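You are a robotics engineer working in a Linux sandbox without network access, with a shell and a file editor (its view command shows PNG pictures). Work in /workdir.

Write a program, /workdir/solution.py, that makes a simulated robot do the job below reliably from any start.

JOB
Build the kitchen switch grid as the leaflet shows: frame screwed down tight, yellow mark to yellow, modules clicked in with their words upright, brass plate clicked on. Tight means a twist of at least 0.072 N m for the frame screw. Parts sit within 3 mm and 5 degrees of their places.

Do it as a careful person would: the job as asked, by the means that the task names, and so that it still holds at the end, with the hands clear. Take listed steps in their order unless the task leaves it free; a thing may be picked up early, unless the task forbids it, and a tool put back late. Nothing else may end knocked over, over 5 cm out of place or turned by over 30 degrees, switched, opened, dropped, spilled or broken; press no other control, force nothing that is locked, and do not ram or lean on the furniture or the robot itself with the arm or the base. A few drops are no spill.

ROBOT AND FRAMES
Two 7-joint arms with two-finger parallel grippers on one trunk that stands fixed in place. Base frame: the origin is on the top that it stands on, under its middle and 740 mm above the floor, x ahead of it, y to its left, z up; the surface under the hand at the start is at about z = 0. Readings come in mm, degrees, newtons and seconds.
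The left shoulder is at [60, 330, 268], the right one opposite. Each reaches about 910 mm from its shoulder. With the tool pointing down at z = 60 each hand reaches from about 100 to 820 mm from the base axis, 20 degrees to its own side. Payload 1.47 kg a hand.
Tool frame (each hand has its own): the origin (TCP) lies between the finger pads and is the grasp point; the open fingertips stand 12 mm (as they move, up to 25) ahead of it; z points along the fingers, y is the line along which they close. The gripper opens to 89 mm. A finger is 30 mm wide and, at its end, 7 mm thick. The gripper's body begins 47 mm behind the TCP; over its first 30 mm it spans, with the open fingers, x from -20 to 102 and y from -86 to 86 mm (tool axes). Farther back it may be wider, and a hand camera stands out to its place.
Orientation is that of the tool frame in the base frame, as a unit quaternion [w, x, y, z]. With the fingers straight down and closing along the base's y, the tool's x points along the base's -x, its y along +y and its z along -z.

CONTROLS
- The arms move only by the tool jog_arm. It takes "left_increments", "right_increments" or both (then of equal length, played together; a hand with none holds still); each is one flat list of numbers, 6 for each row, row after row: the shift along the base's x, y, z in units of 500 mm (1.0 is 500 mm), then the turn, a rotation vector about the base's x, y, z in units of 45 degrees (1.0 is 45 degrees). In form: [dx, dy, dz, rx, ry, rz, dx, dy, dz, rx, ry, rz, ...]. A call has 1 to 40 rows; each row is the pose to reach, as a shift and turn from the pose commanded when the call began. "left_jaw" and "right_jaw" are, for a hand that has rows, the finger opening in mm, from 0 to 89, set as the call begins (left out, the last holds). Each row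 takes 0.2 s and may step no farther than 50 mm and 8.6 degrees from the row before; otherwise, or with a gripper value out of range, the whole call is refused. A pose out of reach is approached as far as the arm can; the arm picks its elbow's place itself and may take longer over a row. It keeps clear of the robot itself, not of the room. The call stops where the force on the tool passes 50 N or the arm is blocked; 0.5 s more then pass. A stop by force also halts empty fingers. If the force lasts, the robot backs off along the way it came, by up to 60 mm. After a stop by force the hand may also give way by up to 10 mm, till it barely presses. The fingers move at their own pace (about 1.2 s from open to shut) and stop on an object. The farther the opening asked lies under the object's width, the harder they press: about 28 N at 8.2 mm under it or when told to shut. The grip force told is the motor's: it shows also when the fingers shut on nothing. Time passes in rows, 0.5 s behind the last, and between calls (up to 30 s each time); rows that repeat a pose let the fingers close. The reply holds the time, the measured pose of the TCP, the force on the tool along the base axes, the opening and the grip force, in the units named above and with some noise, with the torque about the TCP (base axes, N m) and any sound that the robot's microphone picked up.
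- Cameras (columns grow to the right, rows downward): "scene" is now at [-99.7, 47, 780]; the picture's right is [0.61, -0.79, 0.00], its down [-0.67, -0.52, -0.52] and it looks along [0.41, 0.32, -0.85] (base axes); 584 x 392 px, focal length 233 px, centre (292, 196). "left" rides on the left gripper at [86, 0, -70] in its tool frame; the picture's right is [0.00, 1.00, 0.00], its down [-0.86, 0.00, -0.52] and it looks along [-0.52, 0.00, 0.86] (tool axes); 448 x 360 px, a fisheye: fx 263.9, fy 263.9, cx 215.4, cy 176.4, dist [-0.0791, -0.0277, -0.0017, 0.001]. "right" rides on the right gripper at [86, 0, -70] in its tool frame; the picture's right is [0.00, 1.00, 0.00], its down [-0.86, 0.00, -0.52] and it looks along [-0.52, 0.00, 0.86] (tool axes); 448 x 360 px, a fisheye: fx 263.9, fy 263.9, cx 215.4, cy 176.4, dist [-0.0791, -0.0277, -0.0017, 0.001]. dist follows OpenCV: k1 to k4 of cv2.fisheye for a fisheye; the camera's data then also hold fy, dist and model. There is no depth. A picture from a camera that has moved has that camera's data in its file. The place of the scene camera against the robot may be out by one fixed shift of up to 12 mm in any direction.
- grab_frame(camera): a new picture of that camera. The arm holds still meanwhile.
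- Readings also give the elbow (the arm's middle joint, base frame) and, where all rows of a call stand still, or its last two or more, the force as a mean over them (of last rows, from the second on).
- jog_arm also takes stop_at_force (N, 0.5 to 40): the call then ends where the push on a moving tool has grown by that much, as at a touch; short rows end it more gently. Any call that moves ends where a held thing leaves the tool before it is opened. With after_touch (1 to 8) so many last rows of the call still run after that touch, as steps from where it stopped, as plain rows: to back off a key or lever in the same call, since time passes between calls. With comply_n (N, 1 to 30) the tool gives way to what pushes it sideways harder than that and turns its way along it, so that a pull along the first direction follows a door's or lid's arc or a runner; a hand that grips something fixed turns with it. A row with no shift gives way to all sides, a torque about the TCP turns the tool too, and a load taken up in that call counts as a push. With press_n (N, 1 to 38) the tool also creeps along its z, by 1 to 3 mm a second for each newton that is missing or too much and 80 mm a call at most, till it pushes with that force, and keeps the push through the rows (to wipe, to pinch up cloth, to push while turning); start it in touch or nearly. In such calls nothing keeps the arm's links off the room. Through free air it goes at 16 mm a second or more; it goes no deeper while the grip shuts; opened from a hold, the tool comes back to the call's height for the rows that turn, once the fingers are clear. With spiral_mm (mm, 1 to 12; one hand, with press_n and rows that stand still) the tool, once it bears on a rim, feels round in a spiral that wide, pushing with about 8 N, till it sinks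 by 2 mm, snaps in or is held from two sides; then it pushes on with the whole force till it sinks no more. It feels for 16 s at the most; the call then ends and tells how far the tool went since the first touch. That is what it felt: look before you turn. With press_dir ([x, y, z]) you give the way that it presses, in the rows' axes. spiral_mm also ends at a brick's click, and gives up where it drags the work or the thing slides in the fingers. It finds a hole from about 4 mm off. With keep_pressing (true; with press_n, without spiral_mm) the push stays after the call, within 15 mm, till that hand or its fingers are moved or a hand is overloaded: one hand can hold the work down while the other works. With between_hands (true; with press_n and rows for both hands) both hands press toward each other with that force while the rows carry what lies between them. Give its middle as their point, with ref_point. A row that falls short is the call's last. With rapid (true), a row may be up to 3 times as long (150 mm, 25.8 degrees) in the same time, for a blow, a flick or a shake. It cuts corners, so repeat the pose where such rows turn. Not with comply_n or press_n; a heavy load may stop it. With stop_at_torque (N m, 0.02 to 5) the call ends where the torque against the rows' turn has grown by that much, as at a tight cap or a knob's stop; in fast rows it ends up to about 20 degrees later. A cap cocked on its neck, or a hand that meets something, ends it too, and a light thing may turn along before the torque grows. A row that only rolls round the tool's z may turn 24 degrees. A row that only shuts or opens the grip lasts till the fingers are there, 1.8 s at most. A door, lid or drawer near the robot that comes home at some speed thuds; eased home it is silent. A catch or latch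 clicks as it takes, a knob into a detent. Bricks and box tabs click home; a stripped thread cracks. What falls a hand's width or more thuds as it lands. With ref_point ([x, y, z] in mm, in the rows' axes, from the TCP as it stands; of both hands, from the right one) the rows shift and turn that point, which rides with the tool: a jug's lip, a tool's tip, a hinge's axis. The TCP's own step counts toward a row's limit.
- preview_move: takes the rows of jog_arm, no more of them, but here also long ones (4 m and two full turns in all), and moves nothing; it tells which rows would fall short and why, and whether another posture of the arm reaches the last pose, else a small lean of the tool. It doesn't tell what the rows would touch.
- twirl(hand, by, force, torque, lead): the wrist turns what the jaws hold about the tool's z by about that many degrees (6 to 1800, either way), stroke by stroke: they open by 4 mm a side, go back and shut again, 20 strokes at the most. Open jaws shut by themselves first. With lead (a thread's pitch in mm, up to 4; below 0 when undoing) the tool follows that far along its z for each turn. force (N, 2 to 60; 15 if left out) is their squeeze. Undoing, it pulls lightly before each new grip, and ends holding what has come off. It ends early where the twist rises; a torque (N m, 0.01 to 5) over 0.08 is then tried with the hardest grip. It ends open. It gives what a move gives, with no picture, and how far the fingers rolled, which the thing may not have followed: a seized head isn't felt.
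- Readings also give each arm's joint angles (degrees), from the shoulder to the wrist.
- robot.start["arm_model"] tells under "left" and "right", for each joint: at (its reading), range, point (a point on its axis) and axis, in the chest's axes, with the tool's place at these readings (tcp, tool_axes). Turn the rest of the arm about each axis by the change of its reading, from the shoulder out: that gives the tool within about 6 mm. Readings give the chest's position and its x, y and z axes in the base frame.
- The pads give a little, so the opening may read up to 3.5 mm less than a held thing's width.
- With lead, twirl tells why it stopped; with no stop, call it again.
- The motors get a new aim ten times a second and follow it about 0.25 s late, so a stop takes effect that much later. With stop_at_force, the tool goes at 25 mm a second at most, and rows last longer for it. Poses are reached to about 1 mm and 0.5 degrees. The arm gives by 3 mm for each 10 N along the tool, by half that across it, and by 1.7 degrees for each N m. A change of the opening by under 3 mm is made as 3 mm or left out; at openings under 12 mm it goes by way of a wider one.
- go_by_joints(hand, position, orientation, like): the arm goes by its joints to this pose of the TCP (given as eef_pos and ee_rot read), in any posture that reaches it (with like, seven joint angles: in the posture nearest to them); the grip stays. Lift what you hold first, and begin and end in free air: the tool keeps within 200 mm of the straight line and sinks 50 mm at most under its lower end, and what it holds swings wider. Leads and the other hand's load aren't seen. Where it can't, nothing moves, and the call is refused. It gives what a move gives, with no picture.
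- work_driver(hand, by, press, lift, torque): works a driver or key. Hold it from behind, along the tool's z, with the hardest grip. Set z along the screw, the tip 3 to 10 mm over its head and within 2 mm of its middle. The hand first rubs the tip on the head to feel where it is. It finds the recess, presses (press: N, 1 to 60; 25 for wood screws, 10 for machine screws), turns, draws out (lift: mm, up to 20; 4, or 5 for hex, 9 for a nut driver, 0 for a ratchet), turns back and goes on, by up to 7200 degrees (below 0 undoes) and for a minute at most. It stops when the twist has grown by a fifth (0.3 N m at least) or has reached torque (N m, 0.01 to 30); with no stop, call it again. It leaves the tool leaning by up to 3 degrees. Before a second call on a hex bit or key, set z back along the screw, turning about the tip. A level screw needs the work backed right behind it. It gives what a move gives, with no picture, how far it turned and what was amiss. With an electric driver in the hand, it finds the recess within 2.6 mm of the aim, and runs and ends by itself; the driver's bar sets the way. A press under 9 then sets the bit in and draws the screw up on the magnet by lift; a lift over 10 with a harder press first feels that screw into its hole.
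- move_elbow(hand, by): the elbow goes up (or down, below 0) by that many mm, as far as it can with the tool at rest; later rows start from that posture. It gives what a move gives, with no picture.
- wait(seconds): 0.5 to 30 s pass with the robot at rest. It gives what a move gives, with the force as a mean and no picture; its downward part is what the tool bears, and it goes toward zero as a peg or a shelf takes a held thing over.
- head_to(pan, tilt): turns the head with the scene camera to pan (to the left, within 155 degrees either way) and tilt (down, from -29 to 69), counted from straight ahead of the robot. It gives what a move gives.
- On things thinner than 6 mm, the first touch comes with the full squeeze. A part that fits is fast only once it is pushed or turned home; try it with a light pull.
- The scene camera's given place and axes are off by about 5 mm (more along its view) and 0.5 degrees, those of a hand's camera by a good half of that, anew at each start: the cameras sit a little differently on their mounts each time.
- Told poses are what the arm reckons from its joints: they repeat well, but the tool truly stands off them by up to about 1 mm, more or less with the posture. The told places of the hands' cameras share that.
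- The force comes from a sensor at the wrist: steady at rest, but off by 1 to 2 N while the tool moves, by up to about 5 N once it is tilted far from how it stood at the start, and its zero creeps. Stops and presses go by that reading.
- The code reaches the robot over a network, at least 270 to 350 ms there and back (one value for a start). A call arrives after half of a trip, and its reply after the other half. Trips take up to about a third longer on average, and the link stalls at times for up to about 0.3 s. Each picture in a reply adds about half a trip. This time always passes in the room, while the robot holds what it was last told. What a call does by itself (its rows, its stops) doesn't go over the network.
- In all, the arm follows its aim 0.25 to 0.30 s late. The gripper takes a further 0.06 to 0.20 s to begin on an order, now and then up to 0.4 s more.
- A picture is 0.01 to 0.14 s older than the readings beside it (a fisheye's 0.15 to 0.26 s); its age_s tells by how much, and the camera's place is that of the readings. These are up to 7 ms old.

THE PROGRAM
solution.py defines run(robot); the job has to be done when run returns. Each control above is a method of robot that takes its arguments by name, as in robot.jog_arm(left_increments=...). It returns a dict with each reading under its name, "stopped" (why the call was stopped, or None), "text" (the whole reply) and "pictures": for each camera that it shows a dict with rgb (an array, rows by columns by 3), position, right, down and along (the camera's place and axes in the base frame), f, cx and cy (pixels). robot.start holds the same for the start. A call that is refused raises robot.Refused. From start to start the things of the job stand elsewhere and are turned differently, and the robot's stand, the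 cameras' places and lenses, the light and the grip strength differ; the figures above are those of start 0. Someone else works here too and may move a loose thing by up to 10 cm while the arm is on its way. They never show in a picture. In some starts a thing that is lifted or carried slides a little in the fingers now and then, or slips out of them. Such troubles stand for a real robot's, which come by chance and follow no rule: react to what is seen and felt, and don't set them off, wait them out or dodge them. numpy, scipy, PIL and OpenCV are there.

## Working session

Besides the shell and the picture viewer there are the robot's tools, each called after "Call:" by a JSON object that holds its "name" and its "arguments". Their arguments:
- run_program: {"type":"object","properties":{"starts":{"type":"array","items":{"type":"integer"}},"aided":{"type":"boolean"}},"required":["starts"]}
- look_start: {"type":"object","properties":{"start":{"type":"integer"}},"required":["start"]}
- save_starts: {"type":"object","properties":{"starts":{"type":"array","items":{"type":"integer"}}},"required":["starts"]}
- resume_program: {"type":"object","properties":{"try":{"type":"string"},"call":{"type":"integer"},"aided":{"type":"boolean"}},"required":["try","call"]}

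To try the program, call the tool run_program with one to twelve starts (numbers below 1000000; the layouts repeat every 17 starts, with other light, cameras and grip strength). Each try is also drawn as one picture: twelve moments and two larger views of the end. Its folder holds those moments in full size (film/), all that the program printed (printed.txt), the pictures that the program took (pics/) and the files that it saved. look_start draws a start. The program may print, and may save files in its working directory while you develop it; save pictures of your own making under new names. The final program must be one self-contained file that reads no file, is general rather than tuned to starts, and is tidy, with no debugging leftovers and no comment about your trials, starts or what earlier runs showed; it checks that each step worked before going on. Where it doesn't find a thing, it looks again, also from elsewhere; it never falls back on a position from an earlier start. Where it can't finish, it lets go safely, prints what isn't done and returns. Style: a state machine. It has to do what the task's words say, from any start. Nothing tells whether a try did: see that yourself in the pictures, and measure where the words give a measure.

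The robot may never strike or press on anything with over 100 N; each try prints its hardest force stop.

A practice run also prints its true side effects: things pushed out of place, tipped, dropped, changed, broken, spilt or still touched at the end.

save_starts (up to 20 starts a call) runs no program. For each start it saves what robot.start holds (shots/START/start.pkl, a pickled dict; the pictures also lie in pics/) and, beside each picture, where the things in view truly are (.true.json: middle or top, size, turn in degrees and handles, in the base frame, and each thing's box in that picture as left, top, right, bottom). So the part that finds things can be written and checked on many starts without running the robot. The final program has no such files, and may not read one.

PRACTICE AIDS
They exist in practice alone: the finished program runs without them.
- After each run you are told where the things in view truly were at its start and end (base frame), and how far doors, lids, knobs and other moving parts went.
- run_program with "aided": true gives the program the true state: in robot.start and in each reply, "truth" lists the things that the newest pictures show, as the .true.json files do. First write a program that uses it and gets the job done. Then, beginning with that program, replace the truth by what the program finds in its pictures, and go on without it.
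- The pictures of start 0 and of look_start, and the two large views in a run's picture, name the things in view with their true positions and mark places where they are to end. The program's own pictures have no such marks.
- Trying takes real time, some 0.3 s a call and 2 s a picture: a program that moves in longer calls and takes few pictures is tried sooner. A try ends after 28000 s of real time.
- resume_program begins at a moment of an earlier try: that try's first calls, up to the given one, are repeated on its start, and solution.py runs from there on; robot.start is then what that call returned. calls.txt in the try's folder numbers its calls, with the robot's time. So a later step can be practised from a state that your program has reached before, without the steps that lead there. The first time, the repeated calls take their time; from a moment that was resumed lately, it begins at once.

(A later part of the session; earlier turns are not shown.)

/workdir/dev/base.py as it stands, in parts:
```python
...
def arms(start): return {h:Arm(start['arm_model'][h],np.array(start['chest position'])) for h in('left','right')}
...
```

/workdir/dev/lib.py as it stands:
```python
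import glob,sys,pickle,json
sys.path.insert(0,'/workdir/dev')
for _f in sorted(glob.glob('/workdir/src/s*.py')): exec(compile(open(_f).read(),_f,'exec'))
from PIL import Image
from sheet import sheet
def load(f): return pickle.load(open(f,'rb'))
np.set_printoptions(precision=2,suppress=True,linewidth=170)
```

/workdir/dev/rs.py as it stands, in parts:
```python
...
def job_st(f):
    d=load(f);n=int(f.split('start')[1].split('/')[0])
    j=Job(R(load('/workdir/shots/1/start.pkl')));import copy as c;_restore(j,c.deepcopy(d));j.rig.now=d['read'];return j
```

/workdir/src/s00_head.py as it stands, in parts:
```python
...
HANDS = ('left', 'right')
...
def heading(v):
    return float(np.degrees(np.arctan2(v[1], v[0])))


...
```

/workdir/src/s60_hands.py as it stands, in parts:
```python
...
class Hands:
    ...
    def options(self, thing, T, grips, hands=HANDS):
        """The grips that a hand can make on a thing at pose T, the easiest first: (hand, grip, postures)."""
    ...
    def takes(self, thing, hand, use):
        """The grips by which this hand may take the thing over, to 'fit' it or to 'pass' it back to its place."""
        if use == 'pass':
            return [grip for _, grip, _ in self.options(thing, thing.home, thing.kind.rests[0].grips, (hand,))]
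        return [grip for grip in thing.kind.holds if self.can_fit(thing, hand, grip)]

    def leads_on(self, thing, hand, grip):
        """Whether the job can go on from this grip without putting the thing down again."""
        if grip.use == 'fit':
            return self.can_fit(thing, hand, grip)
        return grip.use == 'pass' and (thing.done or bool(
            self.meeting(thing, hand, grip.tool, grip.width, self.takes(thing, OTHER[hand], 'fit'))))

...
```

```bash
cd /workdir && cat src/s70_fit.py; cat dev/hook.py dev/drop.py dev/build_drop.sh dev/build.sh dev/ov.sh dev/lg.sh dev/rs.py
```

```text
# ---------------------------------------------------------------- fitting the parts

TIGHT = 0.2        # N m; well over the 0.072 that is asked and far from harming the thread
PITCH = 0.7        # of the screws
SNAPPED = 6.5      # a module that has not snapped in yet stands higher than this over its seat


class Fitter:
    """The steps of the leaflet, each for a thing that a hand holds end-on."""

    def __init__(self, rig, bench, hands):
        self.rig, self.bench, self.hands = rig, bench, hands

    def side_view(self, hand, point):
        """The other hand's picture of a point, taken across this hand's own line of sight."""
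        other, own = OTHER[hand], heading(-self.rig.tool(hand)[:3, 0])
        self.rig.jaws(other, 89)
        runs = [[eye_on(point, distance, own + yaw, tilt)] for distance, tilt in ((250, 25), (300, 20), (340, 5))
                for yaw in (90, -90, 65, -65, 115, -115, 40, -40, 140, -140)]
        try:
            self.rig.reach(other, runs, gap=25, together=True)
        except Refusal:
            return []
        return [self.bench.snap(other)]

    def come_over(self, thing, seat, above):
        """Carry a held thing to some way over its seat; gives the pose of the seat that suits the arm."""
        rig, bench, hand = self.rig, self.bench, thing.hand
        outward = bench.box[:3, 3] - rig.arms[hand].foot
        seats = sorted(bench.seats(thing.kind, seat), key=lambda T: -outward @ (T @ inverse(thing.in_hand))[:3, 0])
        runs = [[shift(z=z) @ T @ inverse(thing.in_hand) for z in (above + 35, -5)] for T in seats]
        if rig.postures(hand, runs, skip=bench.built())[1].max() <= 0:
            raise Askew(f'the {hand} hand cannot fit the {thing.name} from this grip')
        seat = seats[rig.reach(hand, runs, skip=bench.built())]
        rig.move(hand, shift(z=above + 6) @ seat @ inverse(thing.in_hand))
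        return seat

    def line_up(self, thing, place, above):
        """Bring a held thing to hang right over its seat; gives the tool's pose that would seat it."""
        rig, bench, hand = self.rig, self.bench, thing.hand
        seat = self.come_over(thing, place, above)
        goal = seat @ inverse(thing.in_hand)
        for _ in range(3):
            self.hands.check_hold(thing)
            views = [bench.snap(hand)] + self.side_view(hand, apply(seat, (0, 0, 15)))
            off = bench.measure_held(thing, views, True)[0]
            before, goal = goal, off @ seat @ inverse(thing.in_hand)
            if -goal[2, 2] < np.cos(np.radians(20)):
                raise Askew(f'the {thing.name} sits askew in the fingers')
            if not rig.allows(hand, shift(z=-12) @ goal):
                rig.park(OTHER[hand], rig.joints(hand))
            rig.move(hand, shift(z=above) @ goal, 10)
            if np.less(apart(before, goal), (4, 3)).all():
                break
        return goal

    def feel_in(self, thing, goal, force, inside, stuck):
        """Lower a thing to a touch; feel round if it then stands more than 'inside' over its seat."""
        rig, hand = self.rig, thing.hand
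        rig.touch(hand, shift(z=-4) @ goal, 3, 1.5)
        if rig.over(hand, goal) > inside:
            rig.jog(hand, hold=2, press_n=force, spiral_mm=3, press_dir=[0, 0, -1])
        if rig.over(hand, goal) > stuck:
            rig.ease(hand)
            self.hands.withdraw(hand, 40)
            raise Trouble(f'the {thing.name} does not go into its place')

    def click_home(self, hand, goal):
        """Press ever harder till it clicks, with all that the arm may give if need be."""
        rig = self.rig
        clicked = any(rig.press(hand, force, rows, give) for force, rows, give
                      in ((5, 3, 2), (14, 8, 2), (26, 8, 3), (38, 8, 3), (38, 8, 1.5)))
        for _ in range(0 if clicked else 3):
            reply = rig.jog(hand, rig.tool(hand) @ shift(z=1.2), hold=2, comply_n=2)
            clicked = clicks(reply)
            if clicked or reply['stopped']:
                break
        return clicked and rig.over(hand, goal) < SNAPPED

    def stand_over(self, point, opening, yaws, above=14):
        """Bring the nearer hand, empty, over a point of the assembly; gives it and its pose with the tips there."""
        rig, tips = self.rig, point + finger_reach(opening) * Z
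        trouble = None
        for hand in sorted(HANDS, key=lambda h: np.linalg.norm(rig.tool(h)[:3, 3] - tips)):
            rig.jaws(hand, opening)
            goals = sorted((down(tips, yaw) for yaw in yaws), key=lambda T: apart(T, rig.tool(hand))[1])
            try:
                goal = goals[rig.reach(hand, [[shift(z=35) @ T, T] for T in goals], skip=self.bench.built())]
                rig.move(hand, shift(z=above) @ goal)
                return hand, goal
            except Refusal as refusal:
                trouble = refusal
        raise trouble

    def frame(self, thing):
        hand = thing.hand
        self.feel_in(thing, self.line_up(thing, thing.seat, 20), 6, 2, 2.5)
        self.rig.ease(hand)
        self.hands.let_go(thing)
        self.hands.withdraw(hand, 110)
        self.bench.frame = self.bench.see_seated(thing, hand)
        self.bench.lay(thing, self.bench.frame)

    def screw(self, thing):
        """Feel the screw into its hole."""
        goal = self.line_up(thing, thing.seat, 27)
        self.feel_in(thing, goal, 3, 4.5, 12)
        self.rig.ease(thing.hand)
        self.bench.lay(thing, goal @ thing.in_hand)
        self.hands.let_go(thing, 20)

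    def run_down(self, screw):
        """Turn a screw that stands in its hole down with the fingers."""
        rig = self.rig
        hand = min(HANDS, key=lambda h: np.linalg.norm(rig.tool(h)[:3, 3] - screw.last))

        def upright(position):
            return down(position, heading(-rig.tool(hand)[:3, 0]))

        goal = upright(screw.pose[:3, 3] + finger_reach(20) * Z)
        if apart(goal, rig.tool(hand))[0] < 20:
            rig.move(hand, shift(z=8) @ goal, 3)
        else:
            hand, goal = self.stand_over(screw.pose[:3, 3], 20, range(0, 360, 45))
        rig.touch(hand, shift(z=-4) @ goal, 2, 1)
        goal = shift(z=rig.over(hand, goal)) @ goal
        rig.move(hand, shift(z=3) @ goal)
        if abs(rig.jaws(hand, 0) - screw.grip.width) > 2:
            rig.jaws(hand, 20)
            self.hands.withdraw(hand, 40)
            self.bench.forget(screw)
            raise Trouble(f'the {screw.name} does not stand in its hole')
        for lead in (PITCH, PITCH / 10, PITCH / 10, PITCH / 10):    # lower down the fingers would meet the frame
            why = rig.call('twirl', hand=hand, by=950, force=15, lead=lead)['stopped'] or ''
            rig.aim[hand] = rig.tool(hand)
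            if any(float(twist) > 0.04 for twist in re.findall(r'([\d.]+) N m', why)):
                break
            rig.move(hand, upright(goal[:3, 3] + 1.3 * Z))
        self.hands.withdraw(hand, 40)

    def tighten(self, driver, screw):
        rig, hand = self.rig, driver.hand
        for _ in range(4):
            goal = self.line_up(driver, np.add(screw.seat, (0, 0, 4)), 8)
            reply = rig.call('work_driver', hand=hand, by=2400, press=10, lift=4, torque=TIGHT)
            rig.aim[hand], low = rig.tool(hand), rig.over(hand, goal) < 2.5
            rig.move(hand, shift(z=30) @ rig.tool(hand), 10)
            if 'twist' in (reply['stopped'] or '') and low:
                return
        raise Trouble(f'the {screw.name} does not come tight')

    def module(self, thing):
        rig, hand = self.rig, thing.hand
        goal = self.line_up(thing, thing.seat, 28)
        if word_below(thing, self.bench.snap(hand), rig.tool(hand) @ thing.in_hand) < 0:
            thing.in_hand = thing.in_hand @ turn(Z, 180)
            self.hands.withdraw(hand, 35)
            goal = self.line_up(thing, thing.seat, 28)
        self.feel_in(thing, goal, 8, 18, 18)
        clicked = self.click_home(hand, goal)
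        rig.ease(hand)
        if not clicked and not (rig.touch(hand, shift(z=8) @ rig.tool(hand), 4) and rig.over(hand, goal) < SNAPPED):
            self.hands.withdraw(hand, 40)
            raise Trouble(f'the {thing.name} does not click in')
        self.hands.let_go(thing, 42)
        self.bench.lay(thing, self.bench.seats(MODULE, thing.seat)[0])
        self.hands.withdraw(hand)

    def plate(self, thing):
        """Let the plate down over the modules' heads."""
        hand = thing.hand
        goal = self.line_up(thing, thing.seat, 24)
        self.rig.touch(hand, goal, 3, 1)
        self.hands.let_go(thing, 44)
        self.bench.lay(thing, goal @ thing.in_hand)
        self.hands.withdraw(hand, 40)

    def press_plate(self, thing):
        """Push on the plate's middle with shut fingers; if it lies on the heads, drag and rub it into place first."""
        rig, lying = self.rig, flat(*thing.pose[:2, 3], heading(thing.pose[:3, 0]))
        seat = min(self.bench.seats(PLATE, thing.seat), key=lambda T: apart(T, lying)[1])
        lying[2, 3] = seat[2, 3]
        hand, start = self.stand_over(lying[:3, 3], 0, heading(lying[:3, 0]) + np.array([0, 180]), 22)
        goal = seat @ inverse(lying) @ start
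        self.bench.forget(thing)
        rig.touch(hand, shift(z=-2) @ start, 3, 1)
        rig.press(hand, 4, 3)
        if rig.over(hand, goal) > 4:
            rig.jog(hand, shift(z=rig.over(hand, goal)) @ goal, 1.5, 2, press_n=5)
        for radius in (1.0, 2.0, 3.0):
            if rig.over(hand, goal) > 4:
                rig.rub(hand, radius, 5)
        clicked = rig.over(hand, goal) < 4 and self.click_home(hand, goal)
        self.hands.withdraw(hand, 110)
        if not clicked:
            raise Trouble('the plate does not click on')
        self.bench.lay(thing, self.bench.see_seated(thing, hand))


# ---- development hooks (never part of the final program)
import pickle as _pk, time as _time, traceback as _tb, base64 as _b64
_log = open('log.txt', 'w')
_S = dict(n=0, job=None, truth={}, k=0)
def _say(*a):
    print(*a, file=_log, flush=True)
def _r(v, d=1): return np.round(np.asarray(v, float), d).tolist()
def _err(A, B):
    D = inverse(B) @ A; return _r(np.r_[D[:3, 3], np.degrees(Rotation.from_matrix(D[:3, :3]).as_rotvec())])
_call = Rig.call
def _call2(self, control, **k):
    try: r = _call(self, control, **k)
    except Trouble as e:
        _say('   REFUSED', control, e); raise
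    _S['n'] += 1
    if control == 'preview_move':
        _say(f"  {_S['n']} preview", r['text'][:200]); return r
    if control == 'grab_frame':
        _S['truth'] = r.get('truth'); return r
    h = k.get('hand') or ('left' if 'left_increments' in k else 'right')
    o = {a: (round(b, 2) if isinstance(b, float) else b) for a, b in k.items() if a not in ('hand', 'position', 'orientation', 'like') and 'incr' not in a}
    if h + '_increments' in k: o['d'] = _r(np.array(k[h + '_increments'][-6:]) * [500, 500, 500, 45, 45, 45])
    extra = [l for l in r['text'].split('\n') if not l.startswith(('left_', 'right_', 'chest', 'head', 't:', 'stopped', 'truth', 'stops so', 'left joints', 'right joints'))]
    _say(f"  {_S['n']} t{r['t']:.0f} {control[:5]} {h[0]}", o, _r(r[h + '_eef_pos']), 'F', r[h + '_force'], 'Tz', r[h + '_ft_torque'][2], 'w', r[h + '_grip_width'], (r['stopped'] or '')[:110], *([_r(r[h + '_joint angles'], 0)] if control == 'twirl' else []), ' '.join(extra)[:260])
    return r
Rig.call = _call2
def _state(job):
    ts = job.things; ks = lambda t: (t.kind.rests.index(t.rest) if t.rest in t.kind.rests else None)
    return dict(things=[dict(pose=t.pose, rest=ks(t), last=t.last, home=t.home, hand=t.hand, in_hand=t.in_hand, done=t.done,
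                             grip=t.grip and dict(vars(t.grip))) for t in ts], boxes=job.rig.room.boxes, mounts=dict(job.rig.mounts),
                camera_shift=job.rig.camera_shift, aim=dict(job.rig.aim), load=dict(job.rig.load), box=job.bench.box, leaflet=job.bench.leaflet,
                frame=job.bench.frame, tight=[ts.index(t) for t in job.tight], cur=ts.index(job.thing) if job.thing else None,
                arms={h: vars(a) for h, a in job.rig.arms.items()},
                read={k: v for k, v in job.rig.now.items() if k not in ('pictures', 'text', 'truth', 'arm_model')})
def _restore(job, d):
    for t, e in zip(job.things, d['things']):
        vars(t).update(e); t.rest = None if e['rest'] is None else t.kind.rests[e['rest']]; t.grip = e['grip'] and Grip(**e['grip'])
    rig, b = job.rig, job.bench
    rig.room.boxes = d['boxes']; rig.mounts.update(d['mounts']); rig.camera_shift = d['camera_shift']; rig.aim = dict(d['aim']); rig.load = dict(d['load'])
    for h in HANDS: vars(rig.arms[h]).update(d['arms'][h])
    b.box, b.leaflet, b.frame = d['box'], d['leaflet'], d['frame']; job.tight = [job.things[i] for i in d['tight']]
    job.thing = None if d['cur'] is None else job.things[d['cur']]; job.surveyed = True
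_snap = Bench.snap
def _snap2(self, camera):
    pic = self.rig.call('grab_frame', camera=camera)['pictures'][camera]
    d = dict(pic); d.update(cam=camera, truth=_S['truth'], state=_state(_S['job'])); d['read'] = d['state']['read']
    _pk.dump(d, open(f"v{_S['n']:04d}_{_S['tag']}.pkl", 'wb')); _say(f"  {_S['n']} snap {camera}")
    return View(self.rig, camera, pic)
Bench.snap = _snap2
def _wrap_state(name):
    f = getattr(Job, name)
    def g(self):
        _S['job'], _S['tag'] = self, name + ('_' + self.thing.name.replace(' ', '') if self.thing else '')
        if name != 'next':
            _say(f"== {_S['tag']} call {_S['n']} cpu {_time.process_time():.0f}")
            _pk.dump(_state(self), open(f"s{_S['n']:04d}_{_S['tag']}.st", 'wb'))
        try: return f(self)
        except Trouble as e:
            _say('!! TROUBLE', type(e).__name__, e); raise
        except Exception:
            _say(_tb.format_exc()); print(_tb.format_exc()[-500:]); return State.END
    setattr(Job, name, g)
for _s in State:
    if _s is not State.END: _wrap_state(_s.name.lower())
_settle = Bench.settle
def _settle2(self, thing, views, point, *a):
    r = _settle(self, thing, views, point, *a); kind = thing.kind
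    if self.things[0].home is not None or len(views) == 1: _say('   settle', round(r[0], 2), 'rest', kind.rests.index(r[2]), _r(apply(r[1], (0, 0, kind.middle)) - point), round(heading((r[1] @ inverse(r[2].pose))[:3, 0])))
    return r
Bench.settle = _settle2
_mh = Bench.measure_held
def _mh2(self, thing, views, over):
    before = thing.in_hand; r = _mh(self, thing, views, over); tool = views[0].tools[thing.hand]; T = tool @ thing.in_hand
    p = thing.grip.tool
    _say('   held', 'vs nominal', _err(thing.in_hand @ p, pose()), 'change', _err(thing.in_hand, before), 'offs', [_r(apply(o, T[:3, 3]) - T[:3, 3]) + [round(heading(o[:3, 0]), 2)] for o in r],
         'like', [round(float(likeness(thing.kind.shape, [v], o @ inverse(r[0]) @ T)[0]), 2) for v, o in zip(views, r)])
    return r
Bench.measure_held = _mh2
_wb = word_below
def word_below(*a):
    r = _wb(*a); _say('   word', round(float(r), 2)); return r
_pick = Hands.hover
def _hover(self, thing):
    h, g, l = _pick(self, thing); T = thing.pose @ g.tool
    _say('   grip', h, g.use, g.width, g.opening, 'lean', round(float(np.degrees(np.arccos(min(1, -T[2, 2]))))), _r(thing.last), l); return h, g, l
Hands.hover = _hover
_RESUME = None
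def run(robot):
    if _RESUME:
        d, first = _pk.loads(_b64.b64decode(_RESUME))
        class _Arm(Arm):
            def __init__(self, *a): self.foot = np.zeros(3)
        globals()['Arm'] = _Arm
        st = robot.start; st.setdefault('arm_model', dict.fromkeys(HANDS))
        for k, v in d['read'].items(): st.setdefault(k, v)
        pics = st.setdefault('pictures', {})
        for h in HANDS: pics.setdefault(h, dict(right=X, down=Y, along=Z, position=X))
        job = Job(robot); _restore(job, d); job.run(State[first])
    else:
        job = Job(robot); job.run()
    print('sim', job.rig.now['t'], 'calls', _S['n'])


# ---- development: deliberate drops at random places of the carrying paths
_follow = Rig.follow
_D = dict(left={}, rng=None, busy=False)
_DROPS = DROPSPEC
def _follow2(self, hand, route, splits=3):
    job = _S['job']; t = job and job.thing
    if _D['rng'] is None: _D['rng'] = np.random.default_rng(int(self.robot.start['pictures']['left']['rgb'].sum()) if 'rgb' in self.robot.start['pictures']['left'] else 1)
    if not t or t.hand != hand or _D['busy'] or not len(route): return _follow(self, hand, route, splits)
    rng = _D['rng']; left = _D['left'].setdefault(t.name, _DROPS.get(t.name, _DROPS.get('*', 0)))
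    if left <= 0 or (t.grip.use == 'pass' and rng.random() < 0.5): return _follow(self, hand, route, splits)
    _D['left'][t.name] -= 1; _D['busy'] = True
    try:
        k = rng.integers(len(route)); _follow(self, hand, route[:k]); here = self.joints(hand)
        _follow(self, hand, [here + (route[k] - here) * rng.uniform(0.05, 1)])
    finally: _D['busy'] = False
    _say('## DROP', t.name, _r(apply(self.tool(hand) @ t.in_hand, (0, 0, t.kind.middle))))
    self.jaws(hand, t.grip.opening + 2); self.jaws(hand, 0)
    raise Trouble('DROP ' + t.name)
Rig.follow = _follow2
_gu = Job.give_up
def _give_up(self):
    t = self.thing; print('GAVE UP', t.name); _say('## GAVE UP', t.name)
    if t.kind is FRAME or t.hand: return _gu(self)
    t.done = True; t.home = None
    if t.kind is SCREW: self.tight.append(t)
    if t.rest is None: self.bench.forget(t)
    return State.NEXT
Job.give_up = _give_up
MOST_TROUBLES = 8
#!/bin/bash
# build_drop.sh "{'*':1}" [state.st STATE]
cd /workdir; spec="$1"; shift; dev/build.sh dev "$@"; sed "s/DROPSPEC/$spec/" dev/drop.py >> solution.py; python3 -m py_compile solution.py
#!/bin/bash
# build.sh [dev|final] [state.st STATE]
cd /workdir
if [ "$1" = final ]; then cat src/s*.py > solution.py; else cat src/s*.py dev/hook.py > solution.py; fi
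if [ -n "$2" ]; then python3 - "$2" "$3" <<'PY'
import sys,pickle,base64
s=open('solution.py').read();b=base64.b64encode(pickle.dumps((pickle.load(open(sys.argv[1],'rb')),sys.argv[2]))).decode()
open('solution.py','w').write(s.replace('_RESUME = None',f'_RESUME = "{b}"'))
PY
fi
python3 -m py_compile solution.py && wc -l solution.py
#!/bin/bash
# overview of states
grep "^==\|^!!\|^##" /workdir/runs/$1/log.txt | grep -v "== recover" | sed -e 's/ cpu.*//' -e 's/== //' -e 's/ call / /' -e 's/!! TROUBLE [A-Za-z]* /!/' -e 's/\.[0-9]\([],]\)/\1/g' | awk -v a=${2:-0} -v b=${3:-99999} '{ if ($1 !~ /^[!#]/) n=$2; if (n>=a && n<=b) printf "%s; ", substr($0,1,48) }'; echo
#!/bin/bash
# lg.sh run from to
sed -e 's/joints allow a turn.*//' -e "s/'//g" -e 's/stopped (\(left\|right\) hand): /ST:/' -e 's/; the commanded pose is now the measured one//' -e 's/\.0\([],]\)/\1/g' -e 's/, /,/g' /workdir/runs/$1/log.txt | awk -v a=$2 -v b=$3 '{ if ($1 ~ /^[0-9]+$/) n=$1; if (n>=a && n<=b) print }' | sed -e "s/stops so far.*//" | grep -v "^ *[0-9]* t[0-9]* go_by.* w [0-9.]* *$" | cut -c1-${4:-230}
from data import *
from h1 import toolof,TN,MID
src=open('hook.py').read()
exec(src[src.index('def _restore'):src.index('_snap = ')])
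_J={}
def job_at(f):
    """job restored to the state saved with picture f, and its view"""
    d=load(f)
    if 'j' not in _J: _J['j']=Job(R(load('/workdir/shots/1/start.pkl')))
    j=_J['j'];import copy as c;_restore(j,c.deepcopy(d['state']));j.rig.now=d['read']
    v=View(j.rig,d['cam'],d);v.rgb=d['rgb'];v.truth=d.get('truth');v.f=f;v.mounts=dict(v.mounts)
    return j,v
def pics(run,pat): return sorted(glob.glob(f'/workdir/runs/{run}/v*{pat}*.pkl'))
def job_st(f):
    d=load(f);n=int(f.split('start')[1].split('/')[0])
    j=Job(R(load('/workdir/shots/1/start.pkl')));import copy as c;_restore(j,c.deepcopy(d));j.rig.now=d['read'];return j
```

```bash
cd /workdir && dev/ov.sh 033_start52 | fold -w 220; dev/lg.sh 033_start52 690 740 200; cat dev/tr.py dev/q6.py dev/q7.py
```

```text
find_box 0; survey 1; pick_frame 49; fit_frame 57; ## DROP frame [328, 115, 118]; !DROP frame; find_frame 62; pick_frame 67; fit_frame 77; ## DROP frame [350, 161, 109]; !DROP frame; find_frame 82; pick_frame 88; fit_fra
me 98; pick_leftscrew 111; hand_over_leftscrew 121; ## DROP left screw [328, -106, 126]; !DROP left screw; find_leftscrew 127; pick_leftscrew 170; !the left screw is not where it was; find_leftscrew 175; pick_leftscrew 1
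79; !the left screw is not where it was; find_leftscrew 184; pick_leftscrew 190; !no hand gets at the left screw; find_leftscrew 191; pick_leftscrew 197; !no hand gets at the left screw; find_leftscrew 198; pick_leftscre
w 220; !the left screw is not where it was; find_leftscrew 225; pick_leftscrew 229; !the left screw is not where it was; find_leftscrew 234; pick_leftscrew 238; !the left screw is not where it was; ## GAVE UP left screw;
 pick_rightscrew 242; hand_over_rightscrew 251; fit_rightscrew 262; ## DROP right screw [322, -37, 119]; !DROP right screw; find_rightscrew 268; pick_rightscrew 274; !the right screw is not where it was; find_rightscrew 
279; pick_rightscrew 283; !no hand gets at the right screw; find_rightscrew 284; pick_rightscrew 288; !the right screw is not where it was; find_rightscrew 293; pick_rightscrew 297; !the right screw is not where it was; 
find_rightscrew 302; pick_rightscrew 326; !the right screw is not where it was; find_rightscrew 331; pick_rightscrew 335; !the right screw is not where it was; find_rightscrew 340; pick_rightscrew 348; !the fingers close
 to 0.0 mm on the right screw; ## GAVE UP right screw; pick_screwdriver 359; hand_over_screwdriver 367; ## DROP screwdriver [274, -128, 152]; !DROP screwdriver; find_screwdriver 373; pick_screwdriver 387; shift_screwdriv
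er 396; pick_screwdriver 402; shift_screwdriver 411; pick_screwdriver 417; shift_screwdriver 425; pick_screwdriver 431; shift_screwdriver 439; pick_screwdriver 445; shift_screwdriver 453; pick_screwdriver 459; shift_scre
wdriver 467; pick_screwdriver 473; shift_screwdriver 481; pick_screwdriver 487; shift_screwdriver 495; pick_screwdriver 501; shift_screwdriver 509; pick_screwdriver 515; shift_screwdriver 523; pick_screwdriver 529; !the 
right hand was stopped: stopped in row 6 (r; find_screwdriver 539; pick_screwdriver 543; hand_over_screwdriver 551; fit_screwdriver 562; hand_over_screwdriver 562; put_back_screwdriver 573; pick_ovenswitch 579; hand_over
_ovenswitch 588; ## DROP oven switch [292, -104, 130]; !DROP oven switch; find_ovenswitch 594; pick_ovenswitch 599; shift_ovenswitch 609; pick_ovenswitch 615; hand_over_ovenswitch 623; fit_ovenswitch 633; !the right arm 
was stopped on its way: stopped (; find_ovenswitch 637; pick_ovenswitch 641; hand_over_ovenswitch 649; fit_ovenswitch 659; pick_hobswitch 676; shift_hobswitch 685; ## DROP hob switch [175, -74, 83]; !DROP hob switch; fin
d_hobswitch 690; pick_hobswitch 696; shift_hobswitch 706; pick_hobswitch 712; shift_hobswitch 720; pick_hobswitch 726; shift_hobswitch 734; pick_hobswitch 740; shift_hobswitch 748; pick_hobswitch 754; shift_hobswitch 762
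; pick_hobswitch 768; shift_hobswitch 776; pick_hobswitch 782; shift_hobswitch 790; pick_hobswitch 796; shift_hobswitch 804; pick_hobswitch 810; shift_hobswitch 818; pick_hobswitch 824; shift_hobswitch 832; pick_hobswitc
h 838; shift_hobswitch 846; pick_hobswitch 852; shift_hobswitch 860; pick_hobswitch 866; shift_hobswitch 874; pick_hobswitch 880; shift_hobswitch 888; pick_hobswitch 894; shift_hobswitch 902; pick_hobswitch 908; shift_ho
bswitch 916; pick_hobswitch 922; shift_hobswitch 930; pick_hobswitch 936; shift_hobswitch 944; pick_hobswitch 950; shift_hobswitch 958; pick_hobswitch 964; shift_hobswitch 972; pick_hobswitch 978; shift_hobswitch 986; pi
ck_hobswitch 992; shift_hobswitch 1000; pick_hobswitch 1006; !the left hand was stopped: stopped in row 6 (le; find_hobswitch 1016; pick_hobswitch 1022; shift_hobswitch 1032; pick_hobswitch 1038; shift_hobswitch 1046; pi
ck_hobswitch 1052; shift_hobswitch 1060; pick_hobswitch 1066; shift_hobswitch 1075; pick_hobswitch 1081; shift_hobswitch 1089; pick_hobswitch 1095; shift_hobswitch 1103; pick_hobswitch 1109; shift_hobswitch 1117; pick_ho
bswitch 1123; shift_hobswitch 1131; pick_hobswitch 1137; shift_hobswitch 1145; pick_hobswitch 1151; shift_hobswitch 1159; pick_hobswitch 1165; ## GAVE UP hob switch; give_up_hobswitch 1173; clear_hobswitch 1179; 
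  690 t1492 jog_a l {left_jaw: 52,d: [0,0,0,0,0,0]} [164.9,-85.3,96.2] F [0.1,-0.1,0] Tz 0.0 w 52.5  
== find_hobswitch call 690 cpu 171
  694 snap right
   settle 0.29 rest 0 [-4.8,-3.5,-9.4] 31
  696 snap right
   settle 0.43 rest 0 [-0.8,-0.1,0] 31
== pick_hobswitch call 696 cpu 172
  700 t1519 jog_a l {left_jaw: 54,d: [0,0,0,0,0,0]} [153.2,-52.8,101.9] F [0,-0.1,0] Tz 0.0 w 52.5  
  701 preview every row is in reach
   grip left shift 38 54 lean 0 [152.9,-53.2,12.6] False
  702 snap left
   settle 0.4 rest 0 [-0.9,-0.1,-0.1] 31
  703 t1522 jog_a l {d: [-0.6,0.1,-40.3,-0.3,-0.2,0.3]} [153.4,-52.5,60.9] F [-0.1,-0.1,0] Tz 0.0 w 52.5  
  704 t1526 jog_a l {stop_at_force: 3,d: [-0,0,-35,0,0,0]} [152.8,-52.6,26.5] F [-0.2,-0.1,0.1] Tz -0.01 w 52.5  
  705 t1528 jog_a l {left_jaw: 0,d: [0,0,0,0,0,0]} [152.7,-52.4,26.6] F [-0.1,0,0.8] Tz -0.01 w 39.9  
  706 t1530 jog_a l {d: [0,-0,70,0,0,0]} [153.4,-52.9,96.6] F [0.2,-0.2,-0.2] Tz -0.01 w 39.9  
== shift_hobswitch call 706 cpu 175
  708 t1534 jog_a l {d: [0,0.5,-55.2,-0.2,0.2,-0.2]} [173,-74.1,41.5] F [0,-0.2,-0.1] Tz -0.01 w 39.9  
  709 t1537 jog_a l {stop_at_force: 2.5,d: [0,0,-21,0,0,0]} [173.1,-75.1,26.3] F [0.1,-0.3,0.3] Tz -0.01 w 39.9 stopped in row 13 (left hand): the force on the tool changed by as much as was asked; th
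  710 t1539 jog_a l {left_jaw: 54,d: [0,0,0,0,0,0]} [173.1,-75.1,26.2] F [0,0.1,0.1] Tz -0.01 w 54.3  
  711 t1541 jog_a l {d: [0.1,0.3,74.9,0,0,0]} [173.4,-73.8,101.1] F [-0.2,-0.2,0] Tz 0.0 w 54.3  
  712 snap left
   settle 0.36 rest 0 [-0.4,-0.5,-0.1] 0
== pick_hobswitch call 712 cpu 175
  714 t1547 jog_a l {left_jaw: 54,d: [0,0,0,0,0,0]} [172.7,-75.6,101.3] F [0.1,-0.1,0] Tz 0.0 w 54.3  
  715 preview every row is in reach
   grip left shift 38 54 lean 0 [172,-75.6,12.5] False
  716 snap left
   settle 0.38 rest 0 [-0,0.2,0] 0
  717 t1550 jog_a l {d: [0.3,0.2,-39.8,-0.1,-0.1,-0.2]} [173.5,-75.2,61.7] F [0,-0.3,-0.1] Tz 0.0 w 54.3  
  718 t1554 jog_a l {stop_at_force: 3,d: [0,0,-35,0,0,0]} [173.4,-75.9,26.6] F [0,-0.2,0] Tz 0.0 w 54.3  
  719 t1556 jog_a l {left_jaw: 0,d: [0,0,0,0,0,0]} [173.2,-75.7,26.6] F [0.1,-0.1,0.1] Tz 0.0 w 39.9  
  720 t1558 jog_a l {d: [-0,-0,70,0,0,0]} [173.1,-75.1,97] F [0,-0.3,-0.3] Tz -0.01 w 39.9  
== shift_hobswitch call 720 cpu 179
  722 t1561 jog_a l {d: [0.2,0.1,-55.3,0,-0.2,-0.2]} [173.1,-74.6,41.4] F [0.1,-0.2,-0.2] Tz 0.0 w 39.9  
  723 t1564 jog_a l {stop_at_force: 2.5,d: [0,0,-21,0,0,0]} [173.3,-75.4,26.5] F [0.1,-0.2,0.3] Tz 0.0 w 39.9 stopped in row 12 (left hand): the force on the tool changed by as much as was asked; the 
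  724 t1566 jog_a l {left_jaw: 54,d: [0,0,0,0,0,0]} [173.3,-75.4,26.5] F [0,-0.3,0.1] Tz 0.0 w 54.3  
  725 t1568 jog_a l {d: [-0.3,0.1,75,0.1,0.1,0]} [173.3,-74.7,101.5] F [-0.1,-0.3,-0.3] Tz -0.01 w 54.3  
  726 snap left
   settle 0.41 rest 0 [-0.3,-0.1,-0.1] -1
== pick_hobswitch call 726 cpu 179
  728 t1574 jog_a l {left_jaw: 54,d: [0,0,0,0,0,0]} [173.3,-74.8,101.6] F [-0.2,-0.3,-0.2] Tz 0.0 w 54.3  
  729 preview every row is in reach
   grip left shift 38 54 lean 0 [172,-75.2,12.5] False
  730 snap left
   settle 0.41 rest 0 [-0.1,0,0] 0
  731 t1577 jog_a l {d: [-0.4,-0.4,-40.1,0.1,0.2,-0.1]} [172.6,-75.1,61.2] F [0,-0.4,-0.2] Tz 0.0 w 54.3  
  732 t1581 jog_a l {stop_at_force: 3,d: [0,0,-35,0,0,0]} [172.5,-75.5,26.7] F [0.1,-0.3,-0.1] Tz -0.01 w 54.3  
  733 t1584 jog_a l {left_jaw: 0,d: [0,0,0,0,0,0]} [172.4,-75.1,26.7] F [-0.2,-0.3,-0.2] Tz 0.0 w 39.9  
  734 t1586 jog_a l {d: [-0,-0,70,0,0,0]} [172.7,-75.3,96.8] F [0,-0.2,-0.7] Tz -0.01 w 39.9  
== shift_hobswitch call 734 cpu 182
  736 t1588 jog_a l {d: [-0.6,0.4,-54.5,0,-0.2,0.1]} [172.4,-74.4,41.7] F [0,-0.2,-0.3] Tz 0.0 w 39.9  
  737 t1592 jog_a l {stop_at_force: 2.5,d: [0,0,-21,0,0,0]} [172.6,-75,26.6] F [0.1,-0.3,0.4] Tz 0.0 w 39.9 stopped in row 13 (left hand): the force on the tool changed by as much as was asked; the co
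  738 t1594 jog_a l {left_jaw: 54,d: [0,0,0,0,0,0]} [172.6,-74.9,26.6] F [-0.1,-0.2,0.1] Tz -0.01 w 54.3  
  739 t1596 jog_a l {d: [-0.3,-0,75,0,0,0]} [172.1,-74.5,101.7] F [0.1,-0.2,-0.1] Tz -0.01 w 54.3  
  740 snap left
   settle 0.38 rest 0 [-0.1,1,-0] -1
== pick_hobswitch call 740 cpu 182
# tr.py RUN [names]: changes of the true poses through the run
from lib import *
run=sys.argv[1];keys=sys.argv[2:];last={}
for f in sorted(glob.glob(f'/workdir/runs/{run}/v*.pkl')):
    d=load(f)
    for t in d.get('truth') or []:
        if keys and not any(k in t['name'] for k in keys): continue
        L=last.setdefault(t['name'],[]);c=np.array(t['centre'])
        if not any(np.linalg.norm(c-p)<4 for p in L):
            print(f.split('/')[-1][1:-4].ljust(30),t['name'].ljust(18),c.round(),'yaw',t['yaw'],'tilt',t.get('tilt'))
            L.append(c);del L[:-2]
from rs import *
import cv2,sys
# q6 run:call ... raw pictures with the current thing's believed pose
ims=[]
for a in sys.argv[1:]:
    run,n=a.split(':');f=glob.glob(f'/workdir/runs/{run}/v{int(n):04d}*')[0]
    j,v=job_at(f);t=j.thing;im=v.rgb.copy();cv2.putText(im,a[4:],(2,14),0,0.5,(0,255,0),1);ims.append(im)
while len(ims)%4: ims.append(ims[0]*0)
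cv2.imwrite('a.png',np.vstack([np.hstack(ims[i:i+4]) for i in range(0,len(ims),4)])[...,::-1])
from rs import *
import cv2,sys
ims=[]
for a in sys.argv[1:]:
    run,n=a.split(':');f=glob.glob(f'/workdir/runs/{run}/v{int(n):04d}*')[0]
    j,v=job_at(f);t=j.thing
    T=j.rig.tool(t.hand)@t.in_hand if t.hand else t.pose
    c=v.project(apply(T,(0,0,t.kind.middle)));sc=5;h=40
    im=cv2.resize(v.rgb,None,fx=sc,fy=sc,interpolation=cv2.INTER_CUBIC)
    for p in v.project(apply(T,t.kind.shape.edges(v,T)[0])): cv2.circle(im,tuple(np.int32((p+.5)*sc)),1,(0,255,0),-1)
    im=cv2.getRectSubPix(im,(2*h*sc,)*2,tuple(map(float,(c+.5)*sc)));cv2.putText(im,a[4:],(2,14),0,0.5,(0,255,0),1);ims.append(im)
while len(ims)%4: ims.append(ims[0]*0)
cv2.imwrite('a.png',np.vstack([np.hstack(ims[i:i+4]) for i in range(0,len(ims),4)])[...,::-1])
```

```bash
cd /workdir/dev && python3 q7.py 033_start52:702 033_start52:716 033_start52:726 033_start52:1168 2>&1 | tail -3; ls ../runs/033_start52/v11[5-9]* ; python3 tr.py 033_start52 hob driver | head -30; ./lg.sh 033_start52 387 412 200;  ./lg.sh 033_start52 529 552 260
```

```text
    run,n=a.split(':');f=glob.glob(f'/workdir/runs/{run}/v{int(n):04d}*')[0]
                         ~~~~~~~~~~~~~~~~~~~~~~~~~~~~~~~~~~~~~~~~~~~~~~~~^^^
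IndexError: list index out of range
../runs/033_start52/v1151_shift_hobswitch.pkl
../runs/033_start52/v1155_pick_hobswitch.pkl
../runs/033_start52/v1165_shift_hobswitch.pkl
../runs/033_start52/v1169_pick_hobswitch.pkl
../runs/033_start52/v1179_give_up_hobswitch.pkl
0001_find_box                  hob switch         [ 193. -143.   13.] yaw 61.0 tilt 83
0001_find_box                  cross screwdriver  [ 266. -390.   15.] yaw 17.0 tilt 0
0376_find_screwdriver          cross screwdriver  [ 365. -238.   13.] yaw -53.0 tilt 79
0402_shift_screwdriver         cross screwdriver  [ 301. -394.   13.] yaw -132.0 tilt 79
0541_find_screwdriver          cross screwdriver  [ 358. -471.    8.] yaw -166.0 tilt 173
0556_hand_over_screwdriver     cross screwdriver  [165. -19. 151.] yaw -141.0 tilt 130
0567_hand_over_screwdriver     cross screwdriver  [ 300. -137.  162.] yaw -90.0 tilt 145
0579_put_back_screwdriver      cross screwdriver  [ 266. -390.    8.] yaw 15.0 tilt 173
0694_find_hobswitch            hob switch         [153. -52.  13.] yaw -149.0 tilt 83
0712_shift_hobswitch           hob switch         [173. -75.  13.] yaw 180.0 tilt 83
1020_find_hobswitch            hob switch         [123. -91.  13.] yaw -48.0 tilt 83
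  387 snap right
   settle 0.45 rest 0 [0.2,0.2,0] 124
== pick_screwdriver call 387 cpu 141
  389 t887 jog_a r {right_jaw: 55,d: [0,0,0,0,0,0]} [346.7,-213.4,102.2] F [-0.4,-0.2,0.3] Tz 0.0 w 55.2  
  390 preview every row is in reach
   grip right pass 32 55 lean 0 [332.9,-193.4,15] True
  391 snap right
   settle 0.47 rest 0 [-2.3,2.6,-0] 123
  392 t890 jog_a r {d: [-2.9,2.3,-0.3,0.1,0.1,-1.2]} [343.8,-211.1,102.2] F [-0.4,-0.1,0.3] Tz 0.0 w 55.2  
  393 t891 jog_a r {d: [-0,0,-40,0,0,0]} [343.4,-211.4,62] F [-0.6,-0.4,0.1] Tz 0.01 w 55.2  
  394 t896 jog_a r {stop_at_force: 3,d: [-0,0,-35,0,0,0]} [343.5,-211.1,26.8] F [-0.2,-0.1,0.1] Tz 0.01 w 55.2  
  395 t898 jog_a r {right_jaw: 0,d: [0,0,0,0,0,0]} [343.6,-211,27] F [-0.5,-0.1,0.2] Tz 0.0 w 29.1  
  396 t900 jog_a r {d: [0,-0,70,0,0,0]} [343.5,-211.1,96.9] F [-0.4,-0.3,-0.7] Tz 0.0 w 29.1  
== shift_screwdriver call 396 cpu 142
  398 t904 jog_a r {d: [0.1,-0.3,-55.1,0,-0.1,-0]} [322.2,-367.6,41.5] F [-0.4,-0.2,-0.6] Tz 0.0 w 29.1  
  399 t907 jog_a r {stop_at_force: 2.5,d: [0,0,-21,0,0,0]} [322.5,-367.5,27.4] F [-0.3,-0.2,0.2] Tz 0.0 w 29.1 stopped in row 12 (right hand): the force on the tool changed by as much as was asked; th
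  400 t909 jog_a r {right_jaw: 55,d: [0,0,0,0,0,0]} [322.5,-367.5,27.4] F [-0.3,-0.3,0.2] Tz 0.0 w 54.9  
  401 t911 jog_a r {d: [-0.1,-0.1,75,0,0,0]} [322.5,-367.5,102.3] F [-0.4,-0.3,-0.1] Tz 0.01 w 54.9  
  402 snap right
   settle 0.42 rest 0 [-0.5,0.3,-0] 44
== pick_screwdriver call 402 cpu 142
  404 t915 jog_a r {right_jaw: 55,d: [0,0,0,0,0,0]} [321.7,-366.5,102.1] F [-0.3,-0.1,0] Tz 0.0 w 54.9  
  405 preview every row is in reach
   grip right pass 32 55 lean 0 [339.6,-350,15] True
  406 snap right
   settle 0.42 rest 0 [-1.2,-3.3,0] 44
  407 t917 jog_a r {d: [-0.9,-4.1,-0.1,-0,0.1,-0.3]} [320.8,-370.9,102] F [-0.2,-0.3,0.1] Tz 0.0 w 54.9  
  408 t919 jog_a r {d: [0,0,-40,0,0,0]} [320.9,-370.8,61.9] F [-0.4,-0.1,0.1] Tz 0.0 w 54.9  
  409 t923 jog_a r {stop_at_force: 3,d: [0,0,-35,0,0,0]} [321,-370.9,27.4] F [-0.5,-0.1,0.3] Tz 0.0 w 54.9  
  410 t925 jog_a r {right_jaw: 0,d: [0,0,0,0,0,0]} [321.1,-370.9,27.5] F [-0.5,0,0.6] Tz 0.0 w 28.8  
  411 t927 jog_a r {d: [-0,-0,70,0,0,0]} [321.5,-370.8,97.4] F [-0.4,-0.3,-0.8] Tz 0.0 w 28.8  
== shift_screwdriver call 411 cpu 143
  529 snap right
   settle 0.41 rest 0 [-0.3,0.6,-0] 44
== pick_screwdriver call 529 cpu 153
  531 t1144 jog_a r {right_jaw: 55,d: [0,0,0,0,0,0]} [322,-366.3,102.1] F [-0.6,-0.2,0.2] Tz 0.01 w 54.9  
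  532 preview every row is in reach
   grip right pass 32 55 lean 0 [339.8,-349.7,15] True
  533 snap right
   settle 0.49 rest 0 [1.7,-1.8,-0] 44
  534 t1146 jog_a r {d: [2.2,-2.5,-40.2,0.1,-0.1,-0.2]} [324.4,-368.7,62.1] F [-0.5,-0.4,0.3] Tz 0.02 w 54.9  
  535 t1151 jog_a r {stop_at_force: 3,d: [0,0,-35,0,0,0]} [324.3,-368.7,26.4] F [-0.6,-0.3,0.1] Tz 0.0 w 54.9  
  536 t1153 jog_a r {right_jaw: 0,d: [0,0,0,0,0,0]} [324.5,-368.6,26.7] F [-0.6,0,0.4] Tz -0.01 w 29.1  
  537 t1155 jog_a r {d: [-0,-0,70,0,0,0]} [323.9,-368.5,97.7] F [-0.5,-0.2,0.2] Tz 0.0 w 0.0 stopped in row 6 (right hand): the held thing left the tool 
!! TROUBLE Trouble the right hand was stopped: stopped in row 6 (right hand): the held thing left the tool
== recover_screwdriver call 537 cpu 154
  538 t1156 wait r {seconds: 0.5} [323.9,-368.5,97.7] F [-0.6,-0.1,0.1] Tz 0.01 w 0.0  
  539 t1159 jog_a r {right_jaw: 55,d: [0,0,0,0,0,0]} [323.9,-368.5,97.6] F [-0.6,-0.2,0.2] Tz 0.0 w 54.9  
== find_screwdriver call 539 cpu 154
  541 snap right
   settle 0.57 rest 0 [-0.2,-5.2,-7] 15
  543 snap right
   settle 0.49 rest 0 [-0.3,0.6,-0] 13
== pick_screwdriver call 543 cpu 155
  545 t1168 jog_a r {right_jaw: 55,d: [0,0,0,0,0,0]} [390.2,-462.5,102.2] F [-0.5,-0.1,0.2] Tz 0.0 w 54.9  
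  546 preview every row is in reach
   grip right pass 32 55 lean 0 [414.1,-457.1,15] True
  547 snap right
   settle 0.59 rest 0 [0.3,-0.9,-0.1] 14
  548 t1170 jog_a r {d: [0.2,-1.2,-40.5,-0,0.2,0.1]} [390.4,-463.6,61.7] F [-0.7,-0.3,0.4] Tz 0.01 w 54.9  
  549 t1175 jog_a r {stop_at_force: 3,d: [0,0,-35,0,0,0]} [390.4,-464.1,26.7] F [-0.5,-0.3,0.2] Tz 0.01 w 54.9  
  550 t1177 jog_a r {right_jaw: 0,d: [0,0,0,0,0,0]} [390.5,-464.2,26.8] F [-0.3,-0.3,0.7] Tz 0.01 w 32.4  
  551 t1179 jog_a r {d: [-0,-0,70,0,0,0]} [390.7,-463.4,96.9] F [-0.6,-0.3,-0.5] Tz 0.0 w 32.4  
== hand_over_screwdriver call 551 cpu 156
  552 t1181 jog_a l {left_jaw: 55,d: [0,0,0,0,0,0]} [329.9,46.6,133.9] F [0.1,0.5,-0.3] Tz 0.0 w 54.9  
```

```bash
cd /workdir/dev && cat lib.py data.py | head -60; cat > q22.py <<'E'
from rs import *
import sys
j=job_st(glob.glob(f'/workdir/runs/{sys.argv[1]}/s{int(sys.argv[2]):04d}*')[0]);t=j.thing;H=j.hands
print(t.name,t.last.round(),'feet',[a.foot.round() for a in j.rig.arms.values()],'box',j.bench.box[:3,3].round(),round(heading(j.bench.box[:3,0])))
for n,b in j.rig.room.boxes.items(): print('  ',n,b[0][0][:3,3].round(),end=';')
print()
if t.pose is not None:
    for h,g,run in H.options(t,t.pose,t.rest.grips):
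        print(h,g.use,g.width,g.opening,round(g.cost,1),H.leads_on(t,h,g))
for h in HANDS: print(h,len(H.takes(t,h,'fit')))
E
python3 q22.py 033_start52 740 | head -40
```

```text
import glob,sys,pickle,json
sys.path.insert(0,'/workdir/dev')
for _f in sorted(glob.glob('/workdir/src/s*.py')): exec(compile(open(_f).read(),_f,'exec'))
from PIL import Image
from sheet import sheet
def load(f): return pickle.load(open(f,'rb'))
np.set_printoptions(precision=2,suppress=True,linewidth=170)
from lib import *
import lay,time
class R:
    Refused=Exception
    def __init__(s,st): s.start=st
def rig_of(s):
    st=load(f'/workdir/shots/{s}/start.pkl');return Rig(R(st)),st
def view_of(rig,f):
    d=load(f);rig.now=d['read'];v=View(rig,d['cam'],d);v.rgb=d['rgb'];v.truth=d.get('truth');v.f=f;v.tool={h:rig.tool(h) for h in HANDS};v.w={h:rig.width(h) for h in HANDS};return v
def start_views(rig,st):
    rig.now=st;out=[]
    for c in ('scene','left','right'):
        v=View(rig,c,st['pictures'][c]);v.rgb=st['pictures'][c]['rgb'];out.append(v)
    return out
def views(rig,s,tag): return [view_of(rig,f) for f in sorted(glob.glob(f'/workdir/sv/{s}/*{tag}.pkl'))]
_T={}
def truth(s):
    if s not in _T:
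        out={(t['name'],tuple(t['centre'])):t for t in lay.things(s)}
        for f in glob.glob(f'/workdir/sv/{s}/*survey.pkl'):
            for t in load(f)['truth']: out[(t['name'],tuple(t['centre']))]=t
        _T[s]=list(out.values())
    return _T[s]
def tt(s,name): return [t for t in truth(s) if name in t['name']]
def tpose(t): return flat(*t['centre'][:2],t['yaw'])
def tbox(s): return tpose(tt(s,'screw block')[0])@shift(-215,-75)
def draw(v,items,sc=3,crop=None,col=(0,255,0)):
    im=cv2.resize(v.rgb,None,fx=sc,fy=sc,interpolation=cv2.INTER_CUBIC);U=[]
    for sh,T in items:
        u=v.project(apply(T,sh.edges(v,T)[0]));U.append(u)
        for p in u: cv2.circle(im,tuple(np.int32((p+.5)*sc*16-8)),14,col,-1,cv2.LINE_AA,4)
    if crop is not None:
        c=v.project(items[0][1][:3,3]);im=cv2.getRectSubPix(im,(int(2*crop*sc),)*2,tuple(map(float,(c+.5)*sc)))
    im=Image.fromarray(im);return im.rotate(180) if v.camera!='scene' else im
def ortho(v,T,hw,hh,res):
    u=span(-hw,hw,res);w=span(-hh,hh,res)[::-1]
    P=np.stack([*np.meshgrid(u,w),np.zeros((len(w),len(u)))],-1)
    uv=v.project(apply(T,P)).astype(np.float32);return cv2.remap(v.rgb,uv[...,0],uv[...,1],cv2.INTER_CUBIC)
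def err(A,B):
    D=inverse(B)@A;return np.r_[D[:3,3],np.degrees(Rotation.from_matrix(D[:3,:3]).as_rotvec())]
hob switch [172. -74.  13.] feet [array([ 60., 330.,   0.]), array([  60., -330.,    0.])] box [340.  50.  -0.] -90
   left foot [ 60. 330.  12.];   right foot [  60. -330.   12.];   post [ 0.  0. 20.];   box [345.  50.   9.];   bolts [258. 154.  22.];   leaflet [ 688. -107.  104.];   wall [996.  49. 750.];   frame rest [266. 330.  11.];   brass plate [505. 286.  27.];   brass plate rest [514. 237.  11.];   block [ 415. -166.   10.];   neon [ 132. -233.   12.];   fridge switch [ 278. -196.   12.];   middle fuse [157. 136.  12.];   right fuse [144.  76.  12.];   frame [341.  50.  56.];   right screw [393.  25.  65.];   screwdriver [ 313. -377.    7.];   oven switch [373.  81.  51.];   hob switch [165. -74.  12.];
left shift 38 54 0.0 False
right shift 38 54 0.0 False
left pass 36 52 2.0 False
left shift 42 56 2.0 False
left shift 42 56 0.0 False
right pass 36 52 2.0 False
right shift 38 54 2.0 False
right shift 42 56 2.0 False
left shift 38 54 3.0 False
right shift 42 56 0.0 False
left shift 38 54 5.0 False
left shift 42 56 5.0 False
left shift 42 56 5.0 False
right shift 42 56 5.0 False
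right shift 42 56 5.0 False
left shift 38 54 6.0 False
left pass 36 52 5.0 False
left pass 36 52 0.0 False
left pass 36 52 7.0 False
left shift 42 56 7.0 False
right pass 36 52 5.0 False
right pass 36 52 0.0 False
right pass 36 52 7.0 False
right shift 38 54 7.0 False
right shift 42 56 7.0 False
left shift 38 54 7.0 False
left pass 36 52 5.0 False
left shift 38 46 8.0 False
right pass 36 52 5.0 False
right shift 38 46 8.0 False
left shift 42 56 3.0 False
right shift 42 56 3.0 False
left pass 36 44 10.0 False
left shift 42 49 10.0 False
left pass 36 52 10.0 False
left shift 42 56 10.0 False
left shift 42 49 8.0 False
right pass 36 44 10.0 False
```

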